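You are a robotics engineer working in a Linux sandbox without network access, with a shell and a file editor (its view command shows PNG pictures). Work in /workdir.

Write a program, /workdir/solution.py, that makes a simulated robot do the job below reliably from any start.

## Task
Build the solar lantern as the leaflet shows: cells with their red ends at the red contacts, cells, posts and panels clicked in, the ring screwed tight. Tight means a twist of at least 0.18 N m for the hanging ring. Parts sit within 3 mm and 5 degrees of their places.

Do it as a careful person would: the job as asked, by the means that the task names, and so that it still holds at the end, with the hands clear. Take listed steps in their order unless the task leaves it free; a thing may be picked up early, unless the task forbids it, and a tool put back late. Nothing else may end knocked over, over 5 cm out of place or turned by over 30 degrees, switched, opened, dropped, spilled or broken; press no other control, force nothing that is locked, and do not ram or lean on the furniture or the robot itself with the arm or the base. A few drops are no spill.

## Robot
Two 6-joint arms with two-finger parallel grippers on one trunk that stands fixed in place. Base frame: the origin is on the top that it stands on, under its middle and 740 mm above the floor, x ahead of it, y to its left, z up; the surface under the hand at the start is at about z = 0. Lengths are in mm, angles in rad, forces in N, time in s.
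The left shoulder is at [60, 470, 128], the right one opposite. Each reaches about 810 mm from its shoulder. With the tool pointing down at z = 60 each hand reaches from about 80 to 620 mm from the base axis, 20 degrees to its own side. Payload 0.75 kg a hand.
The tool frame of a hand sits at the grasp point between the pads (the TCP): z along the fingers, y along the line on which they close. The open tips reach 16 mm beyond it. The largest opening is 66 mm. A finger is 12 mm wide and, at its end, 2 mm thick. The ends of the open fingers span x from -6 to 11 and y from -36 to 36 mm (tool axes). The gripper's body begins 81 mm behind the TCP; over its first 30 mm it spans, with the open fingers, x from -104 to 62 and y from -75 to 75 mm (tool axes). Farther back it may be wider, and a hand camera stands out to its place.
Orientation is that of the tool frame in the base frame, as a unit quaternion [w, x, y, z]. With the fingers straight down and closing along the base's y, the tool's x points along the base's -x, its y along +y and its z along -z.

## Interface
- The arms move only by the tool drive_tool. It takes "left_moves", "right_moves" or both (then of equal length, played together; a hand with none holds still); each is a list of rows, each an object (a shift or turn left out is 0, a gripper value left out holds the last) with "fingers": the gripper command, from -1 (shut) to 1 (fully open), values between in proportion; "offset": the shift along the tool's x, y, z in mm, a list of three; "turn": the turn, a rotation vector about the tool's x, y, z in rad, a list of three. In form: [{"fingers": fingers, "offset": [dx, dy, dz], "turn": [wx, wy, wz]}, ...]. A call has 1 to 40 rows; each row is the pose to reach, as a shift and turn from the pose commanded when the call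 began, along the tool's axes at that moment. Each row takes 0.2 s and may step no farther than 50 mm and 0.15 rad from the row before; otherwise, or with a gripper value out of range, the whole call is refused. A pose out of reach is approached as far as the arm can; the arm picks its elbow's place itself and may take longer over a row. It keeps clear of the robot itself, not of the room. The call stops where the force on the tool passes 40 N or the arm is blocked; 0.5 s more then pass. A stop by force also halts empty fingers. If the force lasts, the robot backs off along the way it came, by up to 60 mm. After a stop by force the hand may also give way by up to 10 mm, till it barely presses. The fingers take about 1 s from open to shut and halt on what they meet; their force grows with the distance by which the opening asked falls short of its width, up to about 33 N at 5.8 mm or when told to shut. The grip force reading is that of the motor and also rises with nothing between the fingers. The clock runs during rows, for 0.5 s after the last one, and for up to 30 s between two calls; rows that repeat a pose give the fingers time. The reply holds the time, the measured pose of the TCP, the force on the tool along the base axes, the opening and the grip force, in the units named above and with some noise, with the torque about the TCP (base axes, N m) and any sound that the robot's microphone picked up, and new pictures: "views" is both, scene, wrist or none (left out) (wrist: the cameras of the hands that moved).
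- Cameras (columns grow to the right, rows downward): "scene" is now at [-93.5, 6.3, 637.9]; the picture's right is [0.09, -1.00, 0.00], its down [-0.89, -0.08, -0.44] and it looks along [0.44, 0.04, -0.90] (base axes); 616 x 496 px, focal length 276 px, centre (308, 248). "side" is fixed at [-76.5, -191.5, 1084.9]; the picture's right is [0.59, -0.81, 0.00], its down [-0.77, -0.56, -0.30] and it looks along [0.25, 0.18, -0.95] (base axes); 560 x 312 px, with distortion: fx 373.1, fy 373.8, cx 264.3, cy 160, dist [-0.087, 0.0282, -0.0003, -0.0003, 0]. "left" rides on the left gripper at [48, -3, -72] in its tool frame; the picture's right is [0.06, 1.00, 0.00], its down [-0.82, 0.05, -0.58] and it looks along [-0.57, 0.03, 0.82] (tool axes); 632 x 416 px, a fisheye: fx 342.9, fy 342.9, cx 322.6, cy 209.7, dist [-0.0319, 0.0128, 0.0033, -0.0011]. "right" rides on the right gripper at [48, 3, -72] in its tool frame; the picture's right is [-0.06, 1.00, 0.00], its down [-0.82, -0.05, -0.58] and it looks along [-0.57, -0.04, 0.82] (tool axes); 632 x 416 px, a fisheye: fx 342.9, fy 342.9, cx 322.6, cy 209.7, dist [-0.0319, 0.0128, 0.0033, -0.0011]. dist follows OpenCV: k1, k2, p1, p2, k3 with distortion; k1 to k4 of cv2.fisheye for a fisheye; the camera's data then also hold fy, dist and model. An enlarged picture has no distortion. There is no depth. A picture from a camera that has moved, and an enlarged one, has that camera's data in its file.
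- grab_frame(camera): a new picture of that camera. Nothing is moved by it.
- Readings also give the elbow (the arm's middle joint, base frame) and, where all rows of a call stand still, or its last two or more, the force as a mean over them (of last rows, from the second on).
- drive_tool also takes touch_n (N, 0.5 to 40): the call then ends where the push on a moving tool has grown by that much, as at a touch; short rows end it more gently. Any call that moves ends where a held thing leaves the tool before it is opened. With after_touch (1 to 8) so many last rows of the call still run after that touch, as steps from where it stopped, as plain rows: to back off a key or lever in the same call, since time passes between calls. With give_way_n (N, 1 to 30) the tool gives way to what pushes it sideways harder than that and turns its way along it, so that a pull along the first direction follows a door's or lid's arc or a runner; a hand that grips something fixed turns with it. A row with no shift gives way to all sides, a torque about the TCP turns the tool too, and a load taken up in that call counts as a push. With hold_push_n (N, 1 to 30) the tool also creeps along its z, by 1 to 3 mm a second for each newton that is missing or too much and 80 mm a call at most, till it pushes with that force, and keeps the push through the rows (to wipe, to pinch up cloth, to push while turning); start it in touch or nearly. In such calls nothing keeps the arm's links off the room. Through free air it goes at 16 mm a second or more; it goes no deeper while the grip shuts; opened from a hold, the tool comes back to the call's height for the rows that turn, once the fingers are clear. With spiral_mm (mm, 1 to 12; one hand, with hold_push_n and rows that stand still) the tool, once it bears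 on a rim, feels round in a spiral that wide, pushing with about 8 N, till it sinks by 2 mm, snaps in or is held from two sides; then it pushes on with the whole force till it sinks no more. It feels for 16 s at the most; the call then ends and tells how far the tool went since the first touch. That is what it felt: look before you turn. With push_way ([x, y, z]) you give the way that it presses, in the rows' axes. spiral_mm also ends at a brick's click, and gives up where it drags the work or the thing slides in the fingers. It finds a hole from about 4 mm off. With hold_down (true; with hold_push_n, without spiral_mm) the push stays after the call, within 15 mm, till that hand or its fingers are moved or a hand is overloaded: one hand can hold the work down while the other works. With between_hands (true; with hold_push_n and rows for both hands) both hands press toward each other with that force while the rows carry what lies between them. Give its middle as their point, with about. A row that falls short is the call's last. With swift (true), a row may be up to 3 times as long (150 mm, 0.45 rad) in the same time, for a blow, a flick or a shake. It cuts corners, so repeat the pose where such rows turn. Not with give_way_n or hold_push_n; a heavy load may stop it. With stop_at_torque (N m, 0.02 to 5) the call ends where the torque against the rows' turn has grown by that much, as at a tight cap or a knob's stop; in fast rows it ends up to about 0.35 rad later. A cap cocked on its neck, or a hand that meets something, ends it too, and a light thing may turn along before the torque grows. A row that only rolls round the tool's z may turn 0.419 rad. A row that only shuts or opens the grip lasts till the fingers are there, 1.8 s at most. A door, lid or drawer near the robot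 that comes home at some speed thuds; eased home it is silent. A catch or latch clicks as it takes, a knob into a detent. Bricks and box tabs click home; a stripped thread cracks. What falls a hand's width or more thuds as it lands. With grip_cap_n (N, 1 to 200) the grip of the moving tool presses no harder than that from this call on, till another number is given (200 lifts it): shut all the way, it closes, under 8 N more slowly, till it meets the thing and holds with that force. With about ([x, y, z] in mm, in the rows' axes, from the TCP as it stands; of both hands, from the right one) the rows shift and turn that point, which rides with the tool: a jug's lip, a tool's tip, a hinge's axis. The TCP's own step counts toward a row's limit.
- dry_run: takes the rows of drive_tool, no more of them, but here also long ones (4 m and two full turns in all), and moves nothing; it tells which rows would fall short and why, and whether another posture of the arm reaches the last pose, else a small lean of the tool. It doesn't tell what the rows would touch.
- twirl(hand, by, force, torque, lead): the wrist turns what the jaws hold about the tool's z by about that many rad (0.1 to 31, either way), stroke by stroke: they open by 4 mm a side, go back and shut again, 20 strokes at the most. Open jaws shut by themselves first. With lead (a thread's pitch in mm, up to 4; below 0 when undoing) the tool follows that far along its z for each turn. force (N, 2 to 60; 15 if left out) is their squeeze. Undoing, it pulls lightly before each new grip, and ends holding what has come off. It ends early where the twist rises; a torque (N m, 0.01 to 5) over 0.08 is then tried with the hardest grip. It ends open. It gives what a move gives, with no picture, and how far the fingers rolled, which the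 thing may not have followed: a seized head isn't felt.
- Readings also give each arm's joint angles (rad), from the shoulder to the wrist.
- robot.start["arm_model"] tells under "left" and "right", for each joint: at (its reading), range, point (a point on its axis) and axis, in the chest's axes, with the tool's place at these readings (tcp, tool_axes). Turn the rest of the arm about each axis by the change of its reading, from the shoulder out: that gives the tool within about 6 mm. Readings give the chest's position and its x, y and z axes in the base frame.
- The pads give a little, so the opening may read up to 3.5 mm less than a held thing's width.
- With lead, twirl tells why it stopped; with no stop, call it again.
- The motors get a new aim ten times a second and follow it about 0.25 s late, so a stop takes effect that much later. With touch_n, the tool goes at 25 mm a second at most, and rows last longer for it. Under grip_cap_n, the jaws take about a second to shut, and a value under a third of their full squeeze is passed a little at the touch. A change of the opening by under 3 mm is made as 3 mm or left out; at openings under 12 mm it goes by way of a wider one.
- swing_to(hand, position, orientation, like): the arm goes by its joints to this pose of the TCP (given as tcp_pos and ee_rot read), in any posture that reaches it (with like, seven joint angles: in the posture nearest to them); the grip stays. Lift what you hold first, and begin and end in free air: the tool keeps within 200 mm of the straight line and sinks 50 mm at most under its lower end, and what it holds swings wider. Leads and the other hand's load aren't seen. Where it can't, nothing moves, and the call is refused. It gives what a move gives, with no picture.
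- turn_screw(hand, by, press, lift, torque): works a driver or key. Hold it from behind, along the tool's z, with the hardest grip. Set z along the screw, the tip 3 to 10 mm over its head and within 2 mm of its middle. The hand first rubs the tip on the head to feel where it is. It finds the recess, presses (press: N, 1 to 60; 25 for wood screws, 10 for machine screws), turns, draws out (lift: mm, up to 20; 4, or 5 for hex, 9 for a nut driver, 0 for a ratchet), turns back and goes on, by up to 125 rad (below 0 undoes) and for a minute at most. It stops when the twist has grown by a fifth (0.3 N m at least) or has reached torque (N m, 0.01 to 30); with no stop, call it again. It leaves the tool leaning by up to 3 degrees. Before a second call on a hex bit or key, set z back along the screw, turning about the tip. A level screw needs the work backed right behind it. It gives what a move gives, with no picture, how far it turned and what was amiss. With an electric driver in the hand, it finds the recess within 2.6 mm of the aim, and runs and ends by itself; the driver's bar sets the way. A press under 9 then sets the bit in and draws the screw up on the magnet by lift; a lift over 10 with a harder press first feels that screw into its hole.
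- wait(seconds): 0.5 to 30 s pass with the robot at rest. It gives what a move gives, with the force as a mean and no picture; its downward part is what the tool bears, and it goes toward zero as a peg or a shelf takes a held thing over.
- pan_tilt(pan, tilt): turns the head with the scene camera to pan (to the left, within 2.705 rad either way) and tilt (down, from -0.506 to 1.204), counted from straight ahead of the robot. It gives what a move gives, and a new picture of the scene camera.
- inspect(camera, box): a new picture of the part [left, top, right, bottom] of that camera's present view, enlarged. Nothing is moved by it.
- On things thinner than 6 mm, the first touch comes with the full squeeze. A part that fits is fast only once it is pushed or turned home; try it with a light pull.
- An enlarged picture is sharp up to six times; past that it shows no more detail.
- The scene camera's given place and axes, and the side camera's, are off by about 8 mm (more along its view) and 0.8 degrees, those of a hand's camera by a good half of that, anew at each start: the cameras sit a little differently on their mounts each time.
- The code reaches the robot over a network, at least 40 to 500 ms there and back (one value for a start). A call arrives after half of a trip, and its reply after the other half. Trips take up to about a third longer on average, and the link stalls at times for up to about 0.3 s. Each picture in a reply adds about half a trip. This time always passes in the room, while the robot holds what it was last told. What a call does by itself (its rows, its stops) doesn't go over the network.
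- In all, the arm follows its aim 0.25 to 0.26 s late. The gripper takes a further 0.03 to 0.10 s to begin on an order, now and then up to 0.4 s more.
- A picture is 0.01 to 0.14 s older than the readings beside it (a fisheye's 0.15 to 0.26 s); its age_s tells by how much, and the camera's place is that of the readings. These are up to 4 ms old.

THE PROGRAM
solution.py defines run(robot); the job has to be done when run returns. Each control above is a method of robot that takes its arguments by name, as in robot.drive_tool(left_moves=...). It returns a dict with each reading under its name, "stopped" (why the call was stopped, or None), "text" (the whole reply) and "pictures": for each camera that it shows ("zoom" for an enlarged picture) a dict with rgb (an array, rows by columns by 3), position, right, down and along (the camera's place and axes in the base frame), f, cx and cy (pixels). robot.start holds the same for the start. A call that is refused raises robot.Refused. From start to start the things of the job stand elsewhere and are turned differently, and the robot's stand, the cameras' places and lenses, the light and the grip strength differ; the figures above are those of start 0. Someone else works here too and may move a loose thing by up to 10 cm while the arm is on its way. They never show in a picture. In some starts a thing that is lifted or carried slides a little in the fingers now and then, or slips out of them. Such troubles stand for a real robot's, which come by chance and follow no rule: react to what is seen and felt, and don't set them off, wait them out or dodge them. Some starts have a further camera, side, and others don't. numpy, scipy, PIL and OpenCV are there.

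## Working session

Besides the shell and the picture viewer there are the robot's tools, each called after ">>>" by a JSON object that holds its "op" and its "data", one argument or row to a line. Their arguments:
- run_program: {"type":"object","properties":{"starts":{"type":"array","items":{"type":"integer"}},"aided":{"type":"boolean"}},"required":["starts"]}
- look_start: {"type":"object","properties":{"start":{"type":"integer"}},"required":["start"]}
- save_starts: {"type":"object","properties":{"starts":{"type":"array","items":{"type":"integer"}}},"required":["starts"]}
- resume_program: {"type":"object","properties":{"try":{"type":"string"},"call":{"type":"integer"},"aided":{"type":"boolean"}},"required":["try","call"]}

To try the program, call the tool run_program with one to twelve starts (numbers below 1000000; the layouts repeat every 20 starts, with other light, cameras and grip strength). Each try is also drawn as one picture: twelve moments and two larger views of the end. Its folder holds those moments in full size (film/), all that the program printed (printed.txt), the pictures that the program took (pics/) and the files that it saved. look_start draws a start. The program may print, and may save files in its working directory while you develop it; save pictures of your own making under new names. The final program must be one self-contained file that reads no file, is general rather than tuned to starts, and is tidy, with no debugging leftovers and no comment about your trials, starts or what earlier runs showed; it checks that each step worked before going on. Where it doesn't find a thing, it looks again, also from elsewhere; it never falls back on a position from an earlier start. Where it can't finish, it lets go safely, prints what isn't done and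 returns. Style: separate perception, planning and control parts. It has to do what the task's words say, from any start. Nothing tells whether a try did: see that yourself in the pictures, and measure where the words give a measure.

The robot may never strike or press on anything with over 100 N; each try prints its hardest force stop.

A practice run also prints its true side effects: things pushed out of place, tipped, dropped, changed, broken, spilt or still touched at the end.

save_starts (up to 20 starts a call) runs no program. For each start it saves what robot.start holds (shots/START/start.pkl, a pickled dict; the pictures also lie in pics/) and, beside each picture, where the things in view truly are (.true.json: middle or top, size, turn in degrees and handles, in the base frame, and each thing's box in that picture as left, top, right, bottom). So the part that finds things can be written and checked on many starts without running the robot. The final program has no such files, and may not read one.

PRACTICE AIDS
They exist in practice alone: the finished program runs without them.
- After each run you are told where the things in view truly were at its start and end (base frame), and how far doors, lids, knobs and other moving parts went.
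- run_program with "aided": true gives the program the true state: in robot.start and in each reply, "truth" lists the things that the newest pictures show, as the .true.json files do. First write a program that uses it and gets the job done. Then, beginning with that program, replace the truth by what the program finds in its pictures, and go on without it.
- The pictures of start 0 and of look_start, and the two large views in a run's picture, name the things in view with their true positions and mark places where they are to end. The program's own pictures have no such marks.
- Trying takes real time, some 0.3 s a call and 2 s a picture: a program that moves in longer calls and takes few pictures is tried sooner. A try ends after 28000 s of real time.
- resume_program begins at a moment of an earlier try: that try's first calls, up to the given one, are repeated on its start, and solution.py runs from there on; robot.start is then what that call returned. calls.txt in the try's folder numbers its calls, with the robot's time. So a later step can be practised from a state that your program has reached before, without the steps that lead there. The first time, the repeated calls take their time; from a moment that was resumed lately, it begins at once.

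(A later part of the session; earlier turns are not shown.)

```bash
cd /workdir && cat src/e_kin.py
```

```text
# ---------------------------------------------------------------- planning: kinematics

JOINTS = [0, 1, 3, 4, 5, 6]
ELBOW_LIMIT = -548.0    # a wall stands to the right of the work top


class Chain:
    """An arm's six joints as its motors reckon them."""

    def __init__(self, model, chest):
        self.zero = np.array(model["at"])[JOINTS]
        self.limits = np.array(model["range"])[JOINTS]
        self.points = np.array(model["point"])[JOINTS] + chest
        self.axes = unit(np.array(model["axis"])[JOINTS])
        self.tip = Pose(np.add(model["tcp"], chest), from_axes(*model["tool_axes"]))
        self.handedness = np.sign(self.axes[5] @ self.tip.R[:, 2])     # of the last joint, about the tool's z

    def walk(self, q):
        """The joints' axes and points, and the tool's pose."""
        R, shift = np.eye(3), np.zeros(3)
        axes, points = np.empty((6, 3)), np.empty((6, 3))
        for i, angle in enumerate(q - self.zero):
            axes[i], points[i] = R @ self.axes[i], R @ self.points[i] + shift
            R = R @ rot(self.axes[i] * angle)
            shift = points[i] - R @ self.points[i]
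        return axes, points, Pose(shift, R) @ self.tip

    def pose(self, q):
        return self.walk(q)[2]

    def jacobian(self, q, point):
        """How a point that rides with the tool shifts and turns with each joint."""
        axes, points, _ = self.walk(q)
        return np.vstack([np.cross(axes, point - points).T, axes.T])

    def weight(self, q):
        """The torques, in N m, that the arm's own weight puts on its joints."""
        axes, points, tool = self.walk(q)
        torques = np.zeros(6)
        for newtons, place, carriers in ((6.5, points[2], 2), (2.0, points[4], 3), (7.0, tool([-8, 0, -125]), 6)):
            torques[:carriers] -= newtons * np.cross(axes, place - points)[:carriers, 2] / 1000
        return torques

    def seed(self, pose):
        """Joints that reach toward the pose with the elbow up."""
        foot = self.points[0]
        azimuth = [np.arctan2(p[1] - foot[1], p[0] - foot[0]) for p in (pose([0, 0, -200]), self.points[4])]
        waist = self.zero[0] + self.axes[0, 2] * wrap(azimuth[0] - azimuth[1], 2 * np.pi)
        q = np.array([waist, 0, 1.6, 0, 1.5, 0])
        axes, _, tool = self.walk(q)
        between = tool.R.T @ pose.R
        q[5] = np.arctan2(between[1, 0] - between[0, 1], between[0, 0] + between[1, 1]) * (axes[5] @ tool.R[:, 2])
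        return q

    def solve(self, pose, near=None):
        """The joints for a pose, next to near if that is given; None if there are none."""
        q = self.seed(pose) if near is None else np.array(near, float)
        for _ in range(25):
            axes, points, tool = self.walk(q)
            miss = np.r_[(pose.p - tool.p) / 300, rotvec(pose.R @ tool.R.T)]
            if np.abs(miss).max() < 1e-6:
                return q if near is not None else np.r_[q[:5], wrap(q[5], 2 * np.pi)]
            J = np.vstack([np.cross(axes, tool.p - points).T / 300, axes.T])
            step = np.linalg.solve(J.T @ J + 1e-6 * np.eye(6), J.T @ miss)
            q += step * min(1.0, 0.5 / np.abs(step).max())
        return None


class Hand:
    """Where one gripper truly is: its chain, with the joints' offsets that were found by sight."""

    def __init__(self, side, start):
        self.side = side
        self.chain = Chain(start["arm_model"][side], np.array(start["chest position"]))
        self.offsets = np.zeros(6)
        self.q, self.width, self.load = self.chain.zero, WIDEST, None
        self.tool = Body(palm_shape())
        self.camera = Body(lens_shape(), self.chain.tip.inv() @ camera_pose(start["pictures"][side]), self.tool)
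        self.fingers = [Body(finger_shape(s), parent=self.tool) for s in SIDES]
        self.pinch = Body(local=PINCH, parent=self.tool)
        self.bodies = [self.tool, self.camera] + self.fingers
        self.update(self.q, WIDEST)

    @property
    def foot(self):
        return self.chain.points[0] * [1, 1, 0]

    @property
    def grip(self):
        """The tool's pose in the frame of the part that it holds."""
        return (self.pinch.local @ self.load.local).inv()

    def update(self, q, width):
        self.q, self.width = q, width
        self.tool.local = self.pose_at(q)
        for s, finger in zip(SIDES, self.fingers):
            finger.local = Pose([0, s * width / 2, 0])

    def pose_at(self, q):
        return self.chain.pose(q + self.offsets)

    def joints_for(self, pose, near=None):
        """The motor angles that put the tool at this pose, or None."""
        true = self.chain.solve(pose, None if near is None else near + self.offsets)
        return None if true is None else true - self.offsets

    def leeway(self, q):
        """How far, in rad, a posture is from the joints' limits, a straight elbow or wrist, and the wall."""
        if q is None:
            return -1.0
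        elbow = self.chain.walk(q + self.offsets)[1][2]
        limits = self.chain.limits
        return min(*(q - limits[:, 0]), *(limits[:, 1] - q), (q[2] - 0.4) / 3, q[4] - 0.3, (elbow[1] - ELBOW_LIMIT) / 300)

    def pieces(self, pose, width=None, loaded=True):
        """The shapes and poses of the gripper, and of its load, with the tool at this pose."""
        width = self.width if width is None else width
        pieces = [(self.tool.shape, pose), (self.camera.shape, pose @ self.camera.local)]
        pieces += [(finger.shape, pose @ Pose([0, s * width / 2, 0])) for s, finger in zip(SIDES, self.fingers)]
        if loaded and self.load:
            pieces.append((self.load.shape, pose @ self.grip.inv()))
        return pieces

    def imagined(self, pose, width, part=None, grip=None):
        """A copy of this hand at another pose, to plan with."""
        ghost = copy.copy(self)
        ghost.q, ghost.width = self.joints_for(pose), width
        ghost.pinch, ghost.load = Body(), part and Body(part.shape, grip.inv())
        return ghost

    def azimuth(self, point):
        """The direction, in degrees, from the shoulder to a point."""
        return np.degrees(np.arctan2(point[1] - self.foot[1], point[0] - self.foot[0]))


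# ---------------------------------------------------------------- planning: room, routes and grips

FOOT_RIM = 118.0
WORK_PLACE = np.array([205.0, 25.0, BASE.rest])
SLACK = 2.5     # how far the jaws open to let go
SIDESTEPS = [np.zeros(3)] + [rot_z(a) @ [r, 0, 0] for r in (25, 55, 110) for a in (180, 0, 120, -120, 60, -60)]


class Room:
    """Everything that a hand has to keep clear of."""

    def __init__(self, bodies):
        self.things = [(body.shape, body.pose.inv(), body.centre, body.pose(body.shape.skin)) for body in bodies]

    def clearance(self, pieces, enough=15.0):
        least = enough
        for shape, pose in pieces:
            corners, centre, into_piece = pose(shape.vertices), pose(shape.centre), pose.inv()
            low, high = corners.min(0) - enough, corners.max(0) + enough
            least = min(least, corners[:, 2].min())
            for other, into_other, middle, skin in self.things:
                if np.linalg.norm(middle - centre) < shape.radius + other.radius + enough:
                    near = skin[((skin > low) & (skin < high)).all(1)]
                    if len(near):
                        least = min(least, shape.clearance(into_piece(near)).min())
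                    least = min(least, other.clearance(into_other(corners)).min())
        return least


def stride(a, b):
    """The length of a step between two poses, with a turn counted at 200 mm a radian."""
    distance, angle = gap(a, b)
    return max(distance, 200 * np.radians(angle))


def straight(hand, q, goal):
    """Postures along a straight line from posture q to a pose; None if it leaves the arm's reach."""
    start, path = hand.pose_at(q), [q]
    for share in np.linspace(0, 1, int(stride(start, goal) / 8) + 2)[1:]:
        path.append(hand.joints_for(start.toward(goal, share), path[-1]))
        if path[-1] is None:
            return None
    return path


def plan_route(hand, room, goal):
    """Postures from the present one to the goal, with as wide a berth as can be had; None if there are none."""
    return next(filter(None, (route_over(hand, room, goal, margin) for margin in (12.0, 7.0, 4.0))), None)


def route_over(hand, room, goal, margin):
    """Up as far as need be, across, and down."""
    ends = [hand.q, hand.joints_for(goal)]
    if hand.leeway(ends[1]) < 0:
        return None
    poses = [hand.pose_at(q) for q in ends]
    least = min([margin] + [room.clearance(hand.pieces(pose)) - 1.5 for pose in poses])

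    def clear(path, wanted):
        return (all(hand.leeway(q) > min(0, hand.leeway(hand.q)) - 0.02 for q in path)
                and all(room.clearance(hand.pieces(hand.pose_at(q))) >= wanted for q in path))

    def climb(q, pose, height):
        for aside in SIDESTEPS:
            above = pose.shifted(rot_z(hand.azimuth(pose.p)) @ aside).raised(max(0, height - pose.p[2]))
            if clear([hand.joints_for(above, q)], margin):
                path = straight(hand, q, above)
                if path and clear(path[1:-1], least):
                    return path
        return None

    lowest = min(pose.p[2] for pose in poses)
    for height in np.arange(lowest, max(lowest + 100, 360), 25):
        up = climb(ends[0], poses[0], height)
        down = up and climb(ends[1], poses[1], height)
        if down:
            count = int(np.abs(down[-1] - up[-1]) @ [30, 25, 20, 12, 12, 7]) + 3
            across = list(np.linspace(up[-1], down[-1], count))
            if clear(across, margin - 1):
                return up + across[1:-1] + down[::-1]
    return None


def ease(hand, room, stations):
    """How well the hand fits at each (pose, opening) of a list: more is better, below 0 it doesn't."""
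    q, leeway = None, 0.25
    for pose, _ in stations:
        q = hand.joints_for(pose, q)
        leeway = min(leeway, hand.leeway(q))
        if leeway < 0.01:
            return -1.0
    clearance = min(room.clearance(hand.pieces(pose, width, loaded=False), 8.0) for pose, width in stations)
    return -1.0 if clearance < 0.2 else np.sqrt(clearance) + 4 * leeway - 0.15 * abs(q[3]) - 0.05 * abs(q[5])


def way_out(hand, part):
    """The tool's poses that lift a part. One that lies under the rim of the arm's foot is tipped up and drawn out first."""
    tool, skin = hand.tool.pose, part.pose(part.shape.skin)
    reach = np.linalg.norm(skin[:, :2] - hand.foot[:2], axis=1)
    if reach.min() > FOOT_RIM or skin[:, 2].max() > 35:
        return [tool.raised(25)]
    along = unit(part.pose.R[:, 0] * [1, 1, 0])
    along *= np.sign(along @ (part.centre - hand.foot))
    heel = Pose(skin[reach.argmin()])
    turn = np.cross(along, [0, 0, 1]) * 8 / (along @ (tool(FINGERTIP) - heel.p))
    tipped = (heel @ Pose(R=rot(turn)) @ heel.inv() @ tool).raised(2)
    drawn = tipped.shifted(along * (FOOT_RIM - reach.min() + 2))
    return [tipped, drawn, Pose(drawn.p, tool.R).raised(20)]


def backed(pose, distance):
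    return pose @ Pose([0, 0, -distance])


def taking(kind, tool):
    """The (pose, opening) pairs that a hand goes through to take a part."""
    wide = min(kind.width + 12, WIDEST)
    return [(tool, wide), (tool.raised(25), kind.width), (backed(tool, 20), wide), (backed(tool, 45), WIDEST)]


def putting(kind, tool, entry):
    loose = kind.width + SLACK
    return [(tool, loose), (backed(tool, 15), loose), (backed(tool, 40), loose), (tool.raised(entry + 10), kind.width)]


def ranked(hand, room, options):
    """Those of the (choice, stations) options that fit, as (ease, choice), the easiest first."""
    eased = [(ease(hand, room, stations), choice) for choice, stations in options]
    return sorted([entry for entry in eased if entry[0] >= 0], key=lambda entry: -entry[0])


def ways_to_put(hand, room, kind, grip, place, entry):
    """The poses in which a part, so gripped, can be put in a place."""
    poses = [place @ Pose(R=R) for R in kind.alike]
    return ranked(hand, room, [(pose, putting(kind, pose @ grip, entry)) for pose in poses])


@dataclass
class Grasp:
    hand: Hand
    grip: Pose      # the tool in the part's frame
    take: Pose      # the turn that relabels the part's frame before it is taken
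    put: Pose       # where the part is to end


def plan_grasp(hand, room, part, grips, place, entry):
    """The best way for a hand to take a part and put it in a place, or None."""
    kind, grasps = part.kind, []
    for grip in grips:
        takes = ranked(hand, room, [(Pose(R=R), taking(kind, part.pose @ Pose(R=R) @ grip)) for R in kind.alike])
        puts = takes and ways_to_put(hand, room, kind, grip, place, entry)
        if puts:
            grasps.append((takes[0][0] + puts[0][0] - 0.02 * (180 - grip.lean), Grasp(hand, grip, takes[0][1], puts[0][1])))
    for _, grasp in sorted(grasps, key=lambda entry: -entry[0]):
        laden = hand.imagined((part.pose @ grasp.take @ grasp.grip).raised(25), kind.width, part, grasp.grip)
        if plan_route(laden, room, (grasp.put @ grasp.grip).raised(entry + 10)):
            return grasp
    return None


def plan_fitting(hands, room, part, seat):
    """A grasp that takes a part to its seat, or None."""
    nearest = sorted(hands, key=lambda hand: np.linalg.norm(hand.foot - seat.p))
    return next(filter(None, (plan_grasp(hand, room, part, part.kind.grips, seat, part.kind.entry) for hand in nearest)), None)


def plan_detour(hands, room, part, seat, spots):
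    """A grasp that sets a part down on one of the spots, from where a new grasp takes it to its seat."""
    kind = part.kind
    for spot in spots:
        for hand in hands:
            for turn in (0, 35, -35, 90):
                place = flat(*spot, kind.stand, hand.azimuth(spot) + turn)
                grasp = plan_grasp(hand, room, part, kind.grips + kind.spare, place, 0)
                if grasp and plan_fitting(hands, room, Part(kind, grasp.put), seat):
                    return grasp
    return None


def wound_back(hand, place):
    """A round part's place, turned so that the wrist has its whole range left to screw it in."""
    q = hand.joints_for(place @ hand.grip)
    q[5] = -hand.chain.handedness * (hand.chain.limits[5, 1] - 0.2)
    return flat(*place.p, (hand.pose_at(q) @ hand.grip.inv()).yaw)


def plan_push(hand, room, point):
    """The tool's pose that sets the shut fingertips on a point from above, or None."""
    poses = [Pose(point, rot_z(hand.azimuth(point))) @ grip(0, 0, yaw, tilt) for yaw in range(0, 360, 30) for tilt in (0, -10, 10)]
    options = ranked(hand, room, [(pose, [(pose.raised(h), 0) for h in (4, 25)]) for pose in poses])
    return max(options, key=lambda entry: entry[0] - 0.03 * (180 - entry[1].lean), default=(0, None))[1]


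def tray_under(parts):
    """The tray that these parts wait on, taken to be a little wider than they stand."""
    corners = corners_of(parts)
    low, high = corners.min(0) - 20, corners.max(0) + 20
    return Body(Shape([block((low[0], high[0]), (low[1], high[1]), (0, 8), "slate")]))


def berth(points, bodies):
    """How far each point lies from the nearest of the bodies."""
    return np.min([body.shape.clearance(body.pose.inv()(points)) for body in bodies], axis=0)


def bare_spots(bodies):
    """Places on the work top with room to set a part down, the nearest first."""
    grid = np.array([[x, y, 4.0] for x in range(90, 300, 20) for y in range(-200, 201, 20)])
    return [point[:2] for point in grid[berth(grid, bodies) > 33]]


def plan_stand(base, home, bodies):
    """Where the lantern had best stand: toward where both hands work at ease, but close to its home."""
    toward = WORK_PLACE - home.p
    best = home.p + unit(toward) * min(np.linalg.norm(toward), 42)
    footprint = base.shape.skin[base.shape.skin[:, 2] < 5]
    stand = base.pose
    for share in np.linspace(0, 1, 30)[1:]:
        further = base.pose.shifted((best - base.pose.p) * [share, share, 0])
        if berth(further(footprint), bodies).min() < min(12, berth(stand(footprint), bodies).min()):
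            break
        stand = further
    return stand


def gaze(hand, point, yaw, tilt, distance):
    """The tool's pose that shows a point in the camera's free half, just beyond the fingertips."""
    R = hand_down(yaw, tilt)
    return Pose(point - R @ (hand.camera.local.p * [1, 0, 1] + distance * unit([-0.38, 0, 1])), R)
```

```bash
cd /workdir && cat src/g_bench.py src/h_job.py
```

```text
# ---------------------------------------------------------------- the bench: what stands where

# Camera's side (from the direction of reach), tilt and distance of the looks that calibrate an arm.
CALIBRATION_LOOKS = [(180, 0, 300), (140, 25, 280), (90, 15, 250), (50, -20, 260), (-20, -45, 240), (-70, -15, 250),
                     (-110, 20, 250), (-170, 30, 250)]
IN_GRIP = np.r_[1.5, 0.4, 1.5, np.radians([1.0, 2.5, 1.5])]
SURE = 0.45     # the share of an outline that a picture has to bear out


class Bench:
    """The robot's knowledge of the work top, and the looks that keep it true."""

    def __init__(self, robot):
        self.link = Link(robot)
        self.hands = self.link.hands
        self.arms = {hand: Arm(self.link, hand) for hand in self.hands}
        self.eyes = {hand: Camera(self.link, hand.side, hand.camera) for hand in self.hands}
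        self.fixtures = [Body(foot_shape(), Pose(hand.foot)) for hand in self.hands] + [Body(mast_shape(), flat(22, 0))]
        self.scene = self.calibration = self.base = self.home = None
        self.parts, self.trays = [], []

    def everything(self):
        return self.fixtures + self.parts + [body for hand in self.hands for body in hand.bodies]

    def lantern(self, kinds=None):
        return [part for part in self.parts if self.base in part.chain() and (kinds is None or part.kind in kinds)]

    def loose(self, kind=None):
        return [part for part in self.parts if part.parent is None and part is not self.base and kind in (None, part.kind)]

    def surroundings(self, part):
        """All that stands on the work top, but for one part and what it bears."""
        return [body for body in self.fixtures + self.parts if part not in body.chain()]

    def room(self, hand):
        return Room([body for body in self.everything() if hand.tool not in body.chain()])

    def park(self, hand):
        place = hand.foot * [0, 0.9, 0] + [340, 0, 240]
        if np.linalg.norm(hand.tool.pose.p - place) > 40:
            self.arms[hand].travel(self.room(hand), Pose(place, hand_down(hand.azimuth(place) + 180)))

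    def look(self, hand, points=None, margin=12):
        """A picture by a hand's camera, once the arm has come to rest."""
        self.link.call("wait", seconds=0.5)
        return self.eyes[hand].view(points, margin)

    def tiles(self):
        """Enlarged pictures by the scene camera that cover the work top."""
        return [self.scene.view(np.vstack([oblong((-30, 340), (y - 170, y + 170), z) for z in (0, 100)]), 0)
                for y in (-250, 0, 250)]

    def prepare(self):
        for hand in self.hands:
            self.park(hand)
        picture = self.link.call("pan_tilt", pan=0, tilt=1.15)["pictures"]["scene"]
        self.scene = Camera(self.link, "scene", Body(local=camera_pose(picture)))
        self.scene.balance([200, 0, 0], self.everything())
        self.calibration = Calibration(self.hands, self.scene.body)
        tiles = self.tiles()
        self.parts = find_parts(tiles, [BASE, DECK, ROOF], self.everything(), doubt=12)
        self.base = next(part for part in self.parts if part.kind is BASE)
        for part in self.parts:
            self.calibration.add(None, self.scene.view(corners_of([part])), part, self.everything())
        self.calibration.solve()
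        self.fixtures += find_parts([self.scene.view()], [LEAFLET], self.everything(), doubt=4)
        for hand in self.hands:
            Fit({hand.camera: spread(4, 4, 0.3, 0.3)}, hand.bodies).acquire(self.look(hand), hand.fingers, 40, play=3)
            self.calibration.add_fingers(hand)
            self.calibrate(hand, self.base, CALIBRATION_LOOKS)
            for part in self.parts:
                if part is not self.base and abs(part.pose.p[1] - hand.foot[1]) < 350:
                    self.calibrate(hand, part, [(-150, -10, 220)])
            self.park(hand)
        self.home = self.base.pose
        self.search([kind for kind, _ in STEPS])
        self.trays = [tray_under([part for part in self.loose() if part.pose.p[1] * side > 0]) for side in SIDES]

    def calibrate(self, hand, landmark, looks):
        for yaw, tilt, distance in looks:
            point = landmark.pose([0, 0, 45])
            try:
                self.arms[hand].travel(self.room(hand), gaze(hand, point, hand.azimuth(point) + yaw, tilt, distance))
            except Setback:
                continue
            known = sum(s.hand is hand for s in self.calibration.sightings)
            if known == 0:
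                self.eyes[hand].balance(point, self.everything())
            placed = landmark.local
            if known < 3:
                Fit({hand.tool: spread(25, 25, 4, 4)}, self.everything()).acquire(self.look(hand), [landmark], 110)
                landmark.place(hand.pose_at(hand.q) @ hand.tool.pose.inv() @ landmark.pose)
                hand.update(hand.q, hand.width)
            view = self.look(hand, corners_of([landmark]), 20)
            fit = Fit({landmark: spread(4, 4, 0.7, 1)}, self.everything()).refine([(view, [landmark])], 4.0)
            if fit.support()[0] > SURE:
                self.calibration.add(hand, view, landmark, self.everything())
            landmark.local = placed
            self.calibration.solve()

    def missing(self, kinds):
        """Those of the kinds for which no part is known."""
        missing = list(kinds)
        for part in self.parts:
            if part.kind in missing and self.base not in part.chain():
                missing.remove(part.kind)
        return missing

    def search(self, kinds):
        """Find a loose part for each of the kinds."""
        self.parts += find_parts(self.tiles(), self.missing(kinds), self.everything())

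    def locate(self, hand, part):
        """Fit a part that the hand is about to take."""
        view = self.look(hand, corners_of([part]), 35)
        fit = Fit({part: upright(part.pose, spread(4, 0.7, 0.7, 4 if part.kind.period else 0))}, self.everything())
        if fit.refine([(view, [part])], 4.0).support()[0] < SURE:
            fit.restore(fit.priors)
            raise Setback(f"the {part.kind.name} is not where it was seen")

    def check_grip(self, hand):
        """Fit the part in a hand."""
        view = self.look(hand, corners_of([hand.load]), 25)
        return Fit({hand.pinch: IN_GRIP}, self.everything()).refine([(view, [hand.load])], 2.5).support()[0]

    def sight(self, hand, play):
        """Fit the lantern, and the part that a hand holds over it, by that hand's camera and the scene camera."""
        marks = self.lantern(hand.load.kind.marks)
        points = corners_of(marks + [hand.load])
        near = points[np.linalg.norm(points - hand.load.pose.p, axis=1) < 70]
        views = [self.look(hand, near, 25), self.scene.view(points)]
        self.fit_lantern([(view, marks + [hand.load]) for view in views], play, {hand.pinch: IN_GRIP / 2})

    def fit_lantern(self, sights, play, free):
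        """Fit the lantern, along with other free frames."""
        self.base.local, mount = flat(*self.base.pose.p[:2], BASE.rest, self.base.pose.yaw), self.scene.body.local
        free = {self.base: spread(play, 0.5, 0.15, play / 2), self.scene.body: spread(0.7, 1, 0.02, 0.03), **free}
        fit = Fit(free, self.everything()).refine(sights, play)
        self.scene.body.local = mount
        return fit

    def check_seat(self, hand, part):
        """Whether a part that was let go sits in its seat."""
        seat, bodies = part.local, self.lantern(part.kind.marks + [part.kind])
        views = [self.look(hand, corners_of(bodies)), self.scene.view(corners_of(bodies))]
        fit = self.fit_lantern([(view, bodies) for view in views], 3.0, {part: spread(1, 2, 2, 2 if part.kind.period else 0)})
        part.local = seat
        return fit.support(part)[0] > 0.3


# ---------------------------------------------------------------- the job

PRESSES = (6, 10, 14, 18, 22, 26)   # N, in turn till a part clicks
TIGHT = 0.25                        # N m more than it takes to run the ring down
SEAL_SPRING = 0.25                  # N m per rad, once the ring bears on the seal


class Builder:
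    def __init__(self, bench):
        self.bench = bench
        self.done = 0

    def install(self, kind, seat):
        self.stand_lantern()
        hand = self.fetch(kind, seat)
        part = hand.load
        seat = self.insert(hand, seat)
        clicks = self.bench.link.clicks
        if kind is RING:
            seat = self.screw(hand, seat)
        elif kind.click and kind is not PANEL:
            self.press_home(hand, hand.grip.inv().p, clicks + 1)
        self.let_go(hand, self.bench.base, seat)
        if not self.bench.check_seat(hand, part):
            raise Setback(f"the {kind.name} is not in its seat")
        if kind is PANEL:
            self.push(hand, part, clicks + 1)

    def stand_lantern(self):
        """Set the lantern where both hands reach it with ease."""
        bench, base = self.bench, self.bench.base
        around = bench.surroundings(base)
        stand = plan_stand(base, bench.home, around + bench.trays)
        if gap(stand, base.pose)[0] < 12:
            return
        hand = min(bench.hands, key=lambda hand: np.linalg.norm(hand.foot - base.pose.p))
        grasp = plan_grasp(hand, Room([b for b in bench.fixtures + bench.parts if b is not base]), base, BASE.grips, stand, 0)
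        if grasp:
            self.grasp(base, grasp)
            arm = bench.arms[hand]
            arm.slide(hand.tool.pose.raised(9), free=False)
            arm.slide(stand.raised(9) @ hand.grip, 6.0, free=False)
            self.set_down(hand, stand)
            views = [bench.look(hand, corners_of([base])), bench.scene.view(corners_of([base]))]
            bench.fit_lantern([(view, bench.lantern()) for view in views], 6.0, {})

    def fetch(self, kind, seat):
        """Take up a part, in a grip that serves to fit it. Returns the hand."""
        bench = self.bench
        part = min(bench.loose(kind), key=lambda part: abs(part.pose.p[1]))
        room, place = Room(bench.surroundings(part)), bench.base.pose @ seat
        grasp = plan_fitting(bench.hands, room, part, place)
        if not grasp:
            detour = plan_detour(bench.hands, room, part, place, bare_spots(bench.surroundings(part) + bench.trays))
            if detour:
                self.take(part, detour)
                bench.arms[detour.hand].travel(bench.room(detour.hand), detour.put.raised(10) @ detour.hand.grip)
                self.set_down(detour.hand, detour.put)
                grasp = plan_fitting(bench.hands, room, part, place)
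        if not grasp:
            raise Setback(f"there is no way to take the {kind.name} to its seat")
        self.take(part, grasp)
        return grasp.hand

    def grasp(self, part, grasp):
        bench, hand, kind = self.bench, grasp.hand, part.kind
        arm = bench.arms[hand]
        for other in bench.hands:
            if other is not hand:
                bench.park(other)
        part.local = part.local @ grasp.take
        arm.travel(bench.room(hand), backed(part.pose @ grasp.grip, 45))
        arm.jaws(WIDEST)
        bench.locate(hand, part)
        arm.jaws(kind.width + 12)
        goal = part.pose @ grasp.grip
        arm.slide(backed(goal, 20))
        arm.settle(goal, FINGERTIP)
        grip = grasp.grip.nudged(goal.twist_to(hand.tool.pose) * [1, 0, 1, 0, 1, 0])
        if not kind.width - 5 < arm.jaws(0) < kind.width + 2:
            raise Setback(f"the grip missed the {kind.name}")
        hand.load, hand.pinch.local = part, PINCH
        part.parent, part.local = hand.pinch, PINCH.inv() @ grip.inv()

    def take(self, part, grasp):
        self.grasp(part, grasp)
        for pose in way_out(grasp.hand, part):
            self.bench.arms[grasp.hand].slide(pose)
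        self.bench.check_grip(grasp.hand)

    def set_down(self, hand, place):
        arm = self.bench.arms[hand]
        arm.slide(place.raised(3) @ hand.grip, free=False)
        arm.slide(place.raised(-3) @ hand.grip, free=False)
        arm.relax()
        pose = hand.load.pose
        self.let_go(hand, None, flat(*pose.p[:2], place.p[2], pose.yaw))

    def let_go(self, hand, parent, local):
        arm, part = self.bench.arms[hand], hand.load
        arm.jaws(part.kind.width + (SLACK if part.kind.width > 10 else 8))
        hand.load, part.parent, part.local = None, parent, local
        arm.slide(backed(hand.tool.pose, 40))
        arm.jaws(part.kind.width + 25)

    def insert(self, hand, seat):
        """Bring the held part down into its seat. Returns the seat, turned as the part lies in it."""
        bench, arm, part = self.bench, self.bench.arms[hand], hand.load
        kind, room = part.kind, bench.room(hand)
        ways = ways_to_put(hand, room, kind, hand.grip, bench.base.pose @ seat, kind.entry)
        if not ways:
            raise Setback(f"the {kind.name} can't be fitted as it is held")
        seat = bench.base.pose.inv() @ (wound_back(hand, ways[0][1]) if kind is RING else ways[0][1])

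        def goal(height):
            return (bench.base.pose @ seat).raised(height) @ hand.grip

        def height():
            return part.pose.p[2] - (bench.base.pose @ seat).p[2]

        arm.travel(room, goal(kind.entry + 10))
        bench.sight(hand, 3.0)
        arm.settle(goal(kind.entry + 3), hand.grip.inv().p)
        depth = max(kind.entry - 5, -3)
        for attempt in range(5):
            for _ in range(3):
                bench.sight(hand, 1.0)
                if arm.trim(goal(kind.entry), hand.grip.inv().p) < 0.6:
                    break
            arm.dip(height() - depth, hand.grip.inv().p)
            if height() < kind.entry - 2.5 or kind.entry < 3:
                break
            bench.sight(hand, 1.0)
            arm.dip(height() - kind.entry - 3, hand.grip.inv().p)
        else:
            raise Setback(f"the {kind.name} doesn't enter")
        if kind in (DECK, ROOF):
            arm.slide(goal(9), free=False)
            bench.sight(hand, 1.5)
            arm.trim(goal(4), hand.grip.inv().p)
        if kind in (WIDE_PANE, NARROW_PANE):
            for h in (50, 20, 4):
                arm.slide(goal(h), free=False)
        elif depth > -3:
            arm.slide(goal(-3), free=False)
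        bench.sight(hand, 1.5)
        arm.relax()
        return seat

    def press_home(self, hand, point, clicks):
        """Press ever harder till the count of clicks is reached."""
        arm, link = self.bench.arms[hand], self.bench.link
        for force in PRESSES:
            if link.clicks < clicks:
                arm.press(force, point)
        arm.relax()

    def push(self, hand, part, clicks):
        """Click a part home with the shut fingertips."""
        bench, arm = self.bench, self.bench.arms[hand]
        room = bench.room(hand)
        pose = plan_push(hand, room, part.pose([0, 0, part.shape.vertices[:, 2].max()]))
        if not pose:
            raise Setback(f"the {part.kind.name} can't be pressed")
        arm.jaws(0)
        arm.travel(room, pose.raised(15))
        arm.settle(pose.raised(4), FINGERTIP)
        arm.slide(pose.raised(-2), free=False)
        self.press_home(hand, FINGERTIP, clicks)
        arm.slide(hand.tool.pose.raised(25))

    def screw(self, hand, seat):
        """Run the ring down, half a turn to a stroke, and tighten it. Returns where it ends."""
        bench, arm, ring = self.bench, self.bench.arms[hand], hand.load
        twists, left = [], 2 * np.pi - 0.6
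        arm.press(4, hand.grip.inv().p)
        for _ in range(160):
            rise = twists[-1] - np.median(twists) if twists else 0.0
            if rise > TIGHT:
                break
            if left < 0.05:
                arm.relax()
                arm.jaws(50)
                arm.roll(-np.pi)
                arm.jaws(0)
                arm.press(4, hand.grip.inv().p)
                left += np.pi
            step = min(left, np.clip((TIGHT + 0.02 - rise) / SEAL_SPRING, 0.1, 0.8))
            twists.append(arm.roll(step, pause=5))
            left -= step
        else:
            raise Setback("the ring doesn't get tight")
        arm.relax()
        return flat(0, 0, seat.p[2] - 5, ring.pose.yaw - bench.base.pose.yaw)
```

```bash
cd /workdir && cat build.py z_dev.py x_job.py x_t.py off.py ov.py lg.sh dev.py
```

```text
import glob,sys,base64,zlib,re,pickletools
src=''.join(open(f).read() for f in sorted(glob.glob('/workdir/src/[a-y]_*.py')))
for extra in sys.argv[1:]:
    if '=' in extra: src+='\n'+extra+'\n'
    elif ':' in extra:
        run,step=extra.split(':'); d=glob.glob(f'/workdir/runs/{run}*')[0]
        src+='\nSTATE='+repr(base64.b85encode(zlib.compress(open(f'{d}/state{step}.pkl','rb').read())))+'\n'
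        print(d,[l for l in open(d+'/log.txt') if f'=== STEP {step} ' in l or 'end call' in l])
    else: src+='\n\n'+open('/workdir/'+extra).read()
open('/workdir/solution.py','w').write(src)
compile(src,'solution.py','exec'); print(len(src.splitlines()),'lines')
import pickle,io,os,time,base64,zlib,traceback,types
from PIL import Image
np.set_printoptions(precision=2,suppress=True,linewidth=220)
class DEV: quiet=0; calls=0; n=0; depth=0; link=None; truth=None; snaps=True; t0=time.time(); keep=False
def LOG(*a):
    t=DEV.link.reply.get('clock',0) if DEV.link else 0
    with open('log.txt','a') as f: print(f'[{DEV.calls} {t:.0f}s]'+' '*DEV.depth,*a,file=f)
def tw(t): return ' '.join(f'{x:.1f}' for x in t[:3])+' |'+' '.join(f'{x:.1f}' for x in np.degrees(t[3:6]))
def ps(p): return f'({p.p[0]:.1f},{p.p[1]:.1f},{p.p[2]:.1f} y{p.yaw:.1f} l{p.lean:.1f})'
def nm(b):
    if hasattr(b,'kind'): return b.kind.name
    for h in (DEV.link.hands if DEV.link else []):
        if b is h.tool: return h.side+'.tool'
        if b is h.camera: return h.side+'.cam'
        if b is h.pinch: return 'pinch'
        if b in h.fingers: return 'finger'
    return 'scene' if b.shape is None else 'body'
def SNAP(view,bodies,others,label=''):
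    DEV.n+=1
    if not DEV.snaps: return DEV.n
    os.makedirs('o',exist_ok=True)
    im=np.clip(view.rgb,0,255).astype(np.uint8).copy()
    for b in bodies:
        o=Outline(view,b,others,5)
        if not len(o): continue
        o.search(3); w=o.match(1.4)[1]
        for p,x in zip(o.pixels,w): cv2.circle(im,(int(p[0]*16),int(p[1]*16)),14,(0,0,255) if x>.5 else (255,0,255),-1,cv2.LINE_AA,4)
    cv2.putText(im,f'{DEV.n} c{DEV.calls} {label}',(4,18),0,.6,(255,128,0),2)
    Image.fromarray(im).save(f'o/{DEV.n:04d}.jpg',quality=88); return DEV.n
def report(fit,sights,what):
    ns=[SNAP(v,bs,fit.others,what) for v,bs in sights[-2:]]
    bodies=list(dict.fromkeys(b for _,bs in sights for b in bs))
    sup=', '.join(f'{nm(b)} {fit.support(b)[0]:.2f}/{fit.support(b)[1]:.0f}' for b in bodies)
    LOG(what,ns,sup,';','; '.join(f'{nm(n)} {tw(d)}' for n,d in zip(fit.nodes,fit.drift().reshape(-1,6))))
def hush(fn,after=None):
    def w(*a,**k):
        DEV.quiet+=1
        try: r=fn(*a,**k)
        finally: DEV.quiet-=1
        if after and not DEV.quiet: after(r,*a,**k)
        return r
    return w
Fit.refine=hush(Fit.refine,lambda r,s,sights,*a,**k:report(s,sights,'refine'))
Fit.acquire=hush(Fit.acquire,lambda r,s,v,bs,*a,**k:report(s,[(v,bs)],'acquire'))
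find_parts=hush(find_parts,lambda r,vs,kinds,others,*a,**k:LOG('found',len(r),'of',len(kinds),[SNAP(v,r,others+r,'find') for v in vs],'; '.join(nm(p)+ps(p.pose) for p in r)))
_call=Link.call
def call(self,name,**k):
    DEV.link=self; r=_call(self,name,**k); DEV.calls+=1
    if r.get('truth'): DEV.truth=r['truth']
    extra=[l for l in r['text'].split('\n') if l and not l.startswith(('left_','right_','chest','head','clock','taken')) and 'joints allow' not in l and 'cy of its own' not in l]
    if r.get('stopped') or extra: LOG('CALL',name,r.get('stopped'),extra)
    return r
Link.call=call
def fmt(x):
    if isinstance(x,Pose): return ps(x)
    if isinstance(x,Body): return nm(x)
    if isinstance(x,Hand): return x.side
    if isinstance(x,Kind): return x.name
    if isinstance(x,(float,np.floating)): return f'{x:.2f}'
    if isinstance(x,(list,tuple)): return '['+','.join(fmt(y) for y in x[:6])+']'
    if isinstance(x,(np.ndarray,int,str,bool,np.bool_)) or x is None: return str(x)
    return type(x).__name__
def trace(cls,name,after=None):
    fn=getattr(cls,name)
    def w(self,*a,**k):
        head=' '.join([name,*[fmt(x) for x in a if not isinstance(x,np.ndarray)]])
        if cls is not Arm: LOG('>',head)
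        DEV.depth+=1
        try: r=fn(self,*a,**k)
        except Setback as e: LOG('!',name,e); raise
        finally: DEV.depth-=1
        x=after(self,r,*a,**k) if after else None
        if r is not None or x: LOG('<',head if cls is Arm else name,'' if r is None else fmt(r),x or '')
        return r
    setattr(cls,name,w)
def _persist(o):
    if isinstance(o,type) and globals().get(o.__name__) is o and o.__module__==Pose.__module__: return ('g',o.__name__)
    if isinstance(o,Kind): return ('g',next(n for n,v in globals().items() if v is o))
    if isinstance(o,Shape):
        for n,v in globals().items():
            if isinstance(v,Kind) and v.shape is o: return ('s',n)
    if DEV.link and o is DEV.link.robot: return ('r',)
def SAVE(name,obj):
    with open(name,'wb') as f:
        p=pickle.Pickler(f); p.persistent_id=_persist; p.dump(obj)
def LOAD(data,robot=None):
    u=pickle.Unpickler(io.BytesIO(data)); u.persistent_load=lambda i: robot if i[0]=='r' else globals()[i[1]] if i[0]=='g' else globals()[i[1]].shape
    return u.load()
def _slim(self):
    d=dict(vars(self)); d.update(gradients={},halved=None,smooth=None,rgb=np.clip(self.rgb if DEV.keep else self.rgb[:4,:4],0,255).astype(np.uint8)); return d
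def _fat(self,d):
    vars(self).update(d); self.rgb=self.rgb.astype(np.float32); self.smooth=cv2.GaussianBlur(self.rgb,(0,0),0.7)
View.__getstate__=_slim; View.__setstate__=_fat
Link.__getstate__=lambda s: dict(vars(s),reply={k:v for k,v in s.reply.items() if k!='pictures'})
def TRUTH(parts):
    T=DEV.truth or []; T=T['things'] if isinstance(T,dict) else T; out=[]
    for p in parts:
        c=[x for x in T if p.kind.name.split()[-1].lower() in x['name'].lower()]
        if c:
            x=min(c,key=lambda x:np.linalg.norm(p.centre-x['centre'])); out.append(f"{nm(p)} {p.centre-x['centre']} y{wrap(p.pose.yaw-x['yaw'],p.kind.period or 1):.1f}")
    LOG('truth:','; '.join(out))
def _st(s):
    h=s.hand; r=s.link.reply; x=f"F{np.array(r[h.side+'_force'])} w{h.width:.1f}"
    return x+(f' load{ps(DEV.bench.base.pose.inv()@h.load.pose)}' if h.load and DEV.bench.base and DEV.bench.base is not h.load and abs(h.load.pose.p[1])<140 else '')
def _miss(s,goal): return 'miss '+str(s.hand.tool.pose.p-goal.p)+str(np.degrees(rotvec(s.hand.tool.pose.R@goal.R.T)))+' '+_st(s)
trace(Arm,'travel',lambda s,r,room,goal:_miss(s,goal))
trace(Arm,'slide',lambda s,r,goal,*a,**k:_miss(s,goal))
trace(Arm,'trim',lambda s,r,goal,point:f'point miss {s.hand.tool.pose(point)-goal(point)} '+_st(s))
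for n in('press','relax','dip','roll'): trace(Arm,n,lambda s,r,*a,**k:_st(s))
for n in vars(Builder):
    if not n.startswith('_'): trace(Builder,n)
_solve=Calibration.solve
def solve(s):
    r=_solve(s); DEV.cal=r; return r
Calibration.solve=solve
_send=Arm.send
def send(s,aims):
    q0,a0=s.hand.q,s.aim; r=_send(s,aims); R=s.link.reply
    with open('joints.pkl','ab') as f: pickle.dump(dict(call=DEV.calls,side=s.hand.side,q0=q0,a0=a0,aims=np.array(aims),q=s.hand.q,way=s.way,bias=s.bias,sag=s.chain.weight(s.hand.q)/STIFFNESS,F=R[s.hand.side+'_force'],T=R[s.hand.side+'_torque'],raw=R[s.hand.side+'_joint angles'],load=s.hand.load and s.hand.load.kind.name),f)
    return r
Arm.send=send
def TT(*names):
    T=DEV.truth or []; T=T['things'] if isinstance(T,dict) else T; B=[x for x in T if 'base' in x['name']]
    if not B: return
    B=flat(*B[0]['centre'][:2],0,B[0]['yaw']); f=lambda x:B.inv()(x['centre'])[:2]
    LOG('TRUE base',ps(B),'; '.join(f"{x['name']} {f(x).round(0)} z{x['foot_top_z'][0]} y{wrap(x['yaw']-B.yaw):.0f} t{x['tilt']}" for x in T if names[0] in x['name'] and np.abs(f(x)).max()<60))
STATE=None; STOP=18
def run(robot):
    if STATE: 
        job,DEV.calls=LOAD(zlib.decompress(base64.b85decode(STATE)),robot); DEV.bench=job.bench; DEV.link=job.bench.link
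    else:
        DEV.bench=Bench(robot); job=Builder(DEV.bench); job.bench.prepare(); LOG('cal',DEV.cal); TRUTH(job.bench.parts)
    try:
        while job.done<STOP:
            LOG('=== STEP',job.done,'call',DEV.calls,'real',round(time.time()-DEV.t0)); SAVE(f'state{job.done}.pkl',(job,DEV.calls))
            job.install(*STEPS[job.done]); job.done+=1; LOG('clicks',job.bench.link.clicks); TT(STEPS[job.done-1][0].name.split()[-1].lower(),'base')
        SAVE(f'state{job.done}.pkl',(job,DEV.calls))
    except Setback as e: print('step',job.done,e)
    LOG('end call',DEV.calls,'real',round(time.time()-DEV.t0))
def TT(*names):
    T=DEV.truth or []; T=T['things'] if isinstance(T,dict) else T
    LOG('TRUE','; '.join(f"{x['name']} {x['centre'][:2]} {x['foot_top_z']} y{x['yaw']} t{x['tilt']}" for x in T if any(n in x['name'] for n in names)))
def run(robot):
    job,DEV.calls=LOAD(zlib.decompress(base64.b85decode(STATE)),robot); DEV.bench=b=job.bench; DEV.link=b.link
    L,R=b.link.hands; arm=b.arms[L]; pt=lambda:L.grip.inv().p; sign=-1
    def roll(angle,pace=0.15,**k):
        n=int(abs(angle)/pace)+1; e=np.eye(6)[5]*sign
        r=arm.send([arm.aim+e*angle*(i+1)/n for i in range(n)][:40],**k); rp=b.link.reply
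        lag=(arm.aim[5]-L.q[5])*sign*1000
        LOG(f'roll {angle:.2f} {r} q6 {L.q[5]:.3f} lag {lag:.1f} p',L.tool.pose.p,'Tz',rp['left_torque'][2],'Fz',rp['left_force'][2],'w',L.width)
        return lag
    try:
        roll(0.7)
        for i in range(22):
            roll(0.1); b.link.call('wait',seconds=0.5); rp=b.link.reply; b.scene.view(); LOG('   wait',rp['left_torque'][2],rp['left_force'][2]); TT('ring','base')
    except Setback as e: print(e)
"""offline: exec this, then job=state('019',15)"""
import sys,os,glob; sys.path.insert(0,'/workdir')
exec(open('/workdir/dev.py').read())
_keep=(Fit.refine,Fit.acquire,find_parts)
exec(open('/workdir/z_dev.py').read()); Fit.refine,Fit.acquire,find_parts=_keep
def state(run,n):
    d=glob.glob(f'/workdir/runs/{run}*')[0]
    class U(pickle.Unpickler):
        def find_class(s,m,name): return globals()[name] if name in globals() and 'numpy' not in m else super().find_class(m,name)
    u=U(open(f'{d}/state{n}.pkl','rb')); u.persistent_load=lambda i: None if i[0]=='r' else globals()[i[1]] if i[0]=='g' else globals()[i[1]].shape
    return u.load()[0]
import sys,numpy as np,cv2
from PIL import Image
run=sys.argv[1]; ns=[]; cols=3; scale=1
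for a in sys.argv[2:]:
    if a.startswith('c'): cols=int(a[1:])
    elif a.startswith('s'): scale=float(a[1:])
    elif '-' in a: x,y=map(int,a.split('-')); ns+=list(range(x,y+1))
    else: ns.append(int(a))
import glob
d=glob.glob(f'/workdir/runs/{run}*')[0] if not run.startswith('/') else run
ims=[np.array(Image.open(f'{d}/o/{n:04d}.jpg')) for n in ns]
if scale!=1: ims=[cv2.resize(i,None,fx=scale,fy=scale,interpolation=cv2.INTER_AREA) for i in ims]
h=max(i.shape[0] for i in ims);w=max(i.shape[1] for i in ims)
W=np.zeros((h*((len(ims)+cols-1)//cols),w*min(cols,len(ims)),3),np.uint8)
for k,i in enumerate(ims): W[h*(k//cols):h*(k//cols)+i.shape[0],w*(k%cols):w*(k%cols)+i.shape[1]]=i
Image.fromarray(W).save('/workdir/v/a.png')
#!/bin/bash
# lg.sh RUN FROM [TO]
sed -n "/=== STEP $2 /,/=== STEP ${3:-99} /p" /workdir/runs/$1*/log.txt | sed 's/; scene.*//; s/  */ /g; s/ [0-9]*s\]/]/; s/\[ /[/g; s/ Room//; s/refine/R/' | grep -v "${4:-XXXX}" | cut -c1-${W:-200}
import sys; sys.path.insert(0,"/workdir")
import glob,pickle,json,time,sys,os
_src=''.join(open(f).read() for f in sorted(glob.glob('/workdir/src/[a-y]_*.py')))
open('/tmp/_all.py','w').write(_src)
exec(compile(_src,'/tmp/_all.py','exec'))
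from PIL import Image
np.set_printoptions(precision=2,suppress=True,linewidth=200)
def campose(c):
    u,_,v=np.linalg.svd(np.array([c['right'],c['down'],c['along']]).T); return Pose(c['position'],u@v)
def draw(view,bodies,others,k=1,crop=None,label=None):
    im=cv2.resize(np.clip(view.rgb,0,255).astype(np.uint8),None,fx=k,fy=k,interpolation=cv2.INTER_CUBIC)
    for b in bodies:
        o=Outline(view,b,others,4)
        if not len(o): continue
        o.search(3); w=o.match(1.2)[1]
        for p,x in zip((o.pixels+.5)*k-.5,w): cv2.circle(im,(int(p[0]*16),int(p[1]*16)),12,(0,0,255) if x>.5 else (255,0,255),-1,cv2.LINE_AA,4)
    if crop: im=np.ascontiguousarray(im[int(crop[1]*k):int(crop[3]*k),int(crop[0]*k):int(crop[2]*k)])
    if label: cv2.putText(im,label,(4,16),0,.55,(255,128,0),2)
    return im
def sheet(ims,out='/workdir/v/a.png',cols=3,scale=1):
    if scale!=1: ims=[cv2.resize(i,None,fx=scale,fy=scale,interpolation=cv2.INTER_AREA) for i in ims]
    h=max(i.shape[0] for i in ims);w=max(i.shape[1] for i in ims)
    W=np.zeros((h*((len(ims)+cols-1)//cols),w*min(cols,len(ims)),3),np.uint8)
    for k,i in enumerate(ims): W[h*(k//cols):h*(k//cols)+i.shape[0],w*(k%cols):w*(k%cols)+i.shape[1]]=i
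    Image.fromarray(W).save(out)
def dimfit(items,keys,rounds=4,sig=3.0,reach=(6,4,3,3)):
    """items: list of (view, [(body,maker)], others, free dict)"""
    for rd in range(rounds):
        nodes=[];sg=[]
        for v,bs,ot,fr in items:
            for n,s in fr.items():
                if n not in nodes: nodes.append(n); sg.append(s)
        N=6*len(nodes); outs=[]
        makers={b:m for v,bs,ot,fr in items for b,m in bs}
        dV={}
        for b,m in makers.items():
            b.shape=m(); dV[b]=[]
            for k in keys:
                D[k]+=.01; dV[b].append((m().vertices-b.shape.vertices)/.01); D[k]-=.01
            dV[b]=np.array(dV[b])
        for v,bs,ot,fr in items:
            for b,m in bs:
                o=Outline(v,b,ot,3)
                if len(o)==0: continue
                o.search(reach[min(rd,len(reach)-1)]); J=o.jacobian(nodes); Jb=o.jacobian([b])[:,:3] if b not in v.camera.chain() else 0
                dP=dV[b][:,o.ends[:,0]]*(1-o.share)+dV[b][:,o.ends[:,1]]*o.share
                outs.append((o,np.c_[J,np.einsum('knj,nj->nk',dP,Jb)],dP))
        st=np.r_[1/np.concatenate(sg)**2,np.ones(len(keys))/sig**2]; acc=np.zeros(len(st))
        for s in np.geomspace(reach[min(rd,len(reach)-1)]/2,.8,8):
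            H=np.diag(st); g=-st*acc
            for o,J,dP in outs:
                m,w=o.match(s); w=w/(o.noise()**2+s*s); H+=J.T@(J*w[:,None]); g+=J.T@(m*w)
            d=np.linalg.solve(H,g); acc+=d
            for n,t in zip(nodes,d[:N].reshape(-1,6)): n.local=n.local.nudged(t)
            for k,x in zip(keys,d[N:]): D[k]+=x
            for o,J,dP in outs: o.points=o.points+np.einsum('k,knj->nj',d[N:],dP)
        for b,m in makers.items(): b.shape=m()
    sd=np.sqrt(np.diag(np.linalg.inv(H)))[N:]
    print(', '.join(f"{k}={D[k]:.2f}({s:.2f})" for k,s in zip(keys,sd)))
def rect(view,pose,xs,ys,k=6,grid=5):
    X,Y=np.meshgrid(np.arange(xs[0],xs[1],1/k),np.arange(ys[1],ys[0],-1/k))
    uv=view.project(pose(np.c_[X.ravel(),Y.ravel(),0*X.ravel()])).reshape(*X.shape,2).astype(np.float32)
    im=cv2.remap(np.clip(view.rgb,0,255).astype(np.uint8),uv,None,cv2.INTER_CUBIC)
    for x in range(int(np.ceil(xs[0]/grid))*grid,xs[1],grid):
        for y in range(int(np.ceil(ys[0]/grid))*grid,ys[1],grid):
            cv2.circle(im,(int((x-xs[0])*k),int((ys[1]-y)*k)),1,(255,0,0) if x%(2*grid)==0 and y%(2*grid)==0 else (0,0,255),-1)
        if x%(2*grid)==0: cv2.putText(im,str(x),(int((x-xs[0])*k)-8,12),0,.4,(255,0,255),1)
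    for y in range(int(np.ceil(ys[0]/grid/2))*grid*2,ys[1],grid*2): cv2.putText(im,str(y),(0,int((ys[1]-y)*k)+4),0,.4,(255,0,255),1)
    return im
exec(open('/workdir/z_dev.py').read().split('def hush')[0]); _z=open('/workdir/z_dev.py').read(); exec(_z[_z.index('def _persist'):_z.index('def TRUTH')])
def LOG(*a): print(*a)

def ps(p): return f'({p.p[0]:.0f},{p.p[1]:.0f},{p.p[2]:.0f} y{p.yaw:.0f})'
```

```bash
cd /workdir && ls runs/024_start12 runs/024_start12/pics | head -40; cat runs/024_start12/log.txt | cut -c1-300; cat t_f2.py; cat runs/024_start12/calls.txt | cut -c1-200
```

```text
runs/024_start12:
calls.txt
film
film.png
joints.pkl
log.txt
o
pics
printed.txt
solution.py

runs/024_start12/pics:
000_left.json
000_left.png
000_right.json
000_right.png
000_scene.json
000_scene.png
000_side.json
000_side.png
006_scene.json
006_scene.png
007_scene.json
007_scene.png
008_zoom.json
008_zoom.png
009_zoom.json
009_zoom.png
010_zoom.json
010_zoom.png
[2 4s] < travel Room (340.0,423.1,240.0 y170.5 l180.0)  miss [ 1.3  -0.39 -0.3 ][-0.14 -0.12  0.17] F[ 5.3 -2.7  2.8] w66.1
[4 8s] < travel Room (340.0,-422.9,240.0 y-170.5 l180.0)  miss [1.2  0.31 1.2 ][ 0.05 -0.26 -0.11] F[ 5.8 -0.2  5.1] w66.1
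[9 10s] found 2 of 3 [1, 2, 3] deck(107.4,-195.4,-7.3 y-88.8 l0.4); roof(229.0,-190.6,-1.9 y-88.5 l0.5)
exec(open('/workdir/dev.py').read())
class Builder: pass
_s=open('/tmp/_all.py').read()
job,calls=LOAD(open('runs/011_start3/state0.pkl','rb').read())
b=job.bench
def pic(n):
    d=json.load(open(f'runs/011_start3/pics/{n}_zoom.json')); d['rgb']=np.array(Image.open(f'runs/011_start3/pics/{n}_zoom.png').convert('RGB'))*b.scene.gain; return View(d,b.scene.body)
v=pic(113); print(v.width,v.height,v.f)
others=[x for x in b.everything() if not hasattr(x,'kind') or x.kind in (BASE,DECK,ROOF)]
pl=sorted(sweep(v,POST,flat(0,0,9),others),key=lambda e:-e[0])
for s,p in pl[:25]: print(f'{s:.2f}',ps(p))
F=[]
for s,p in pl:
    P=Part(POST,p)
    if all(np.linalg.norm(P.centre-o.centre)>20 for o in F) and len(F)<8:
        F.append(P); m=confirm(v,P,others); print(ps(p),'->',ps(P.pose),round(m,2),round(filling(v,P,others),2))
sheet([draw(v,F,others+F)],cols=1)
1 0.9 s swing_to
2 4.5 s drive_tool
3 5.5 s swing_to
4 8.1 s drive_tool
5 9.5 s pan_tilt
6 9.9 s grab_frame
7 10.4 s inspect
8 10.9 s inspect
9 11.3 s inspect
```

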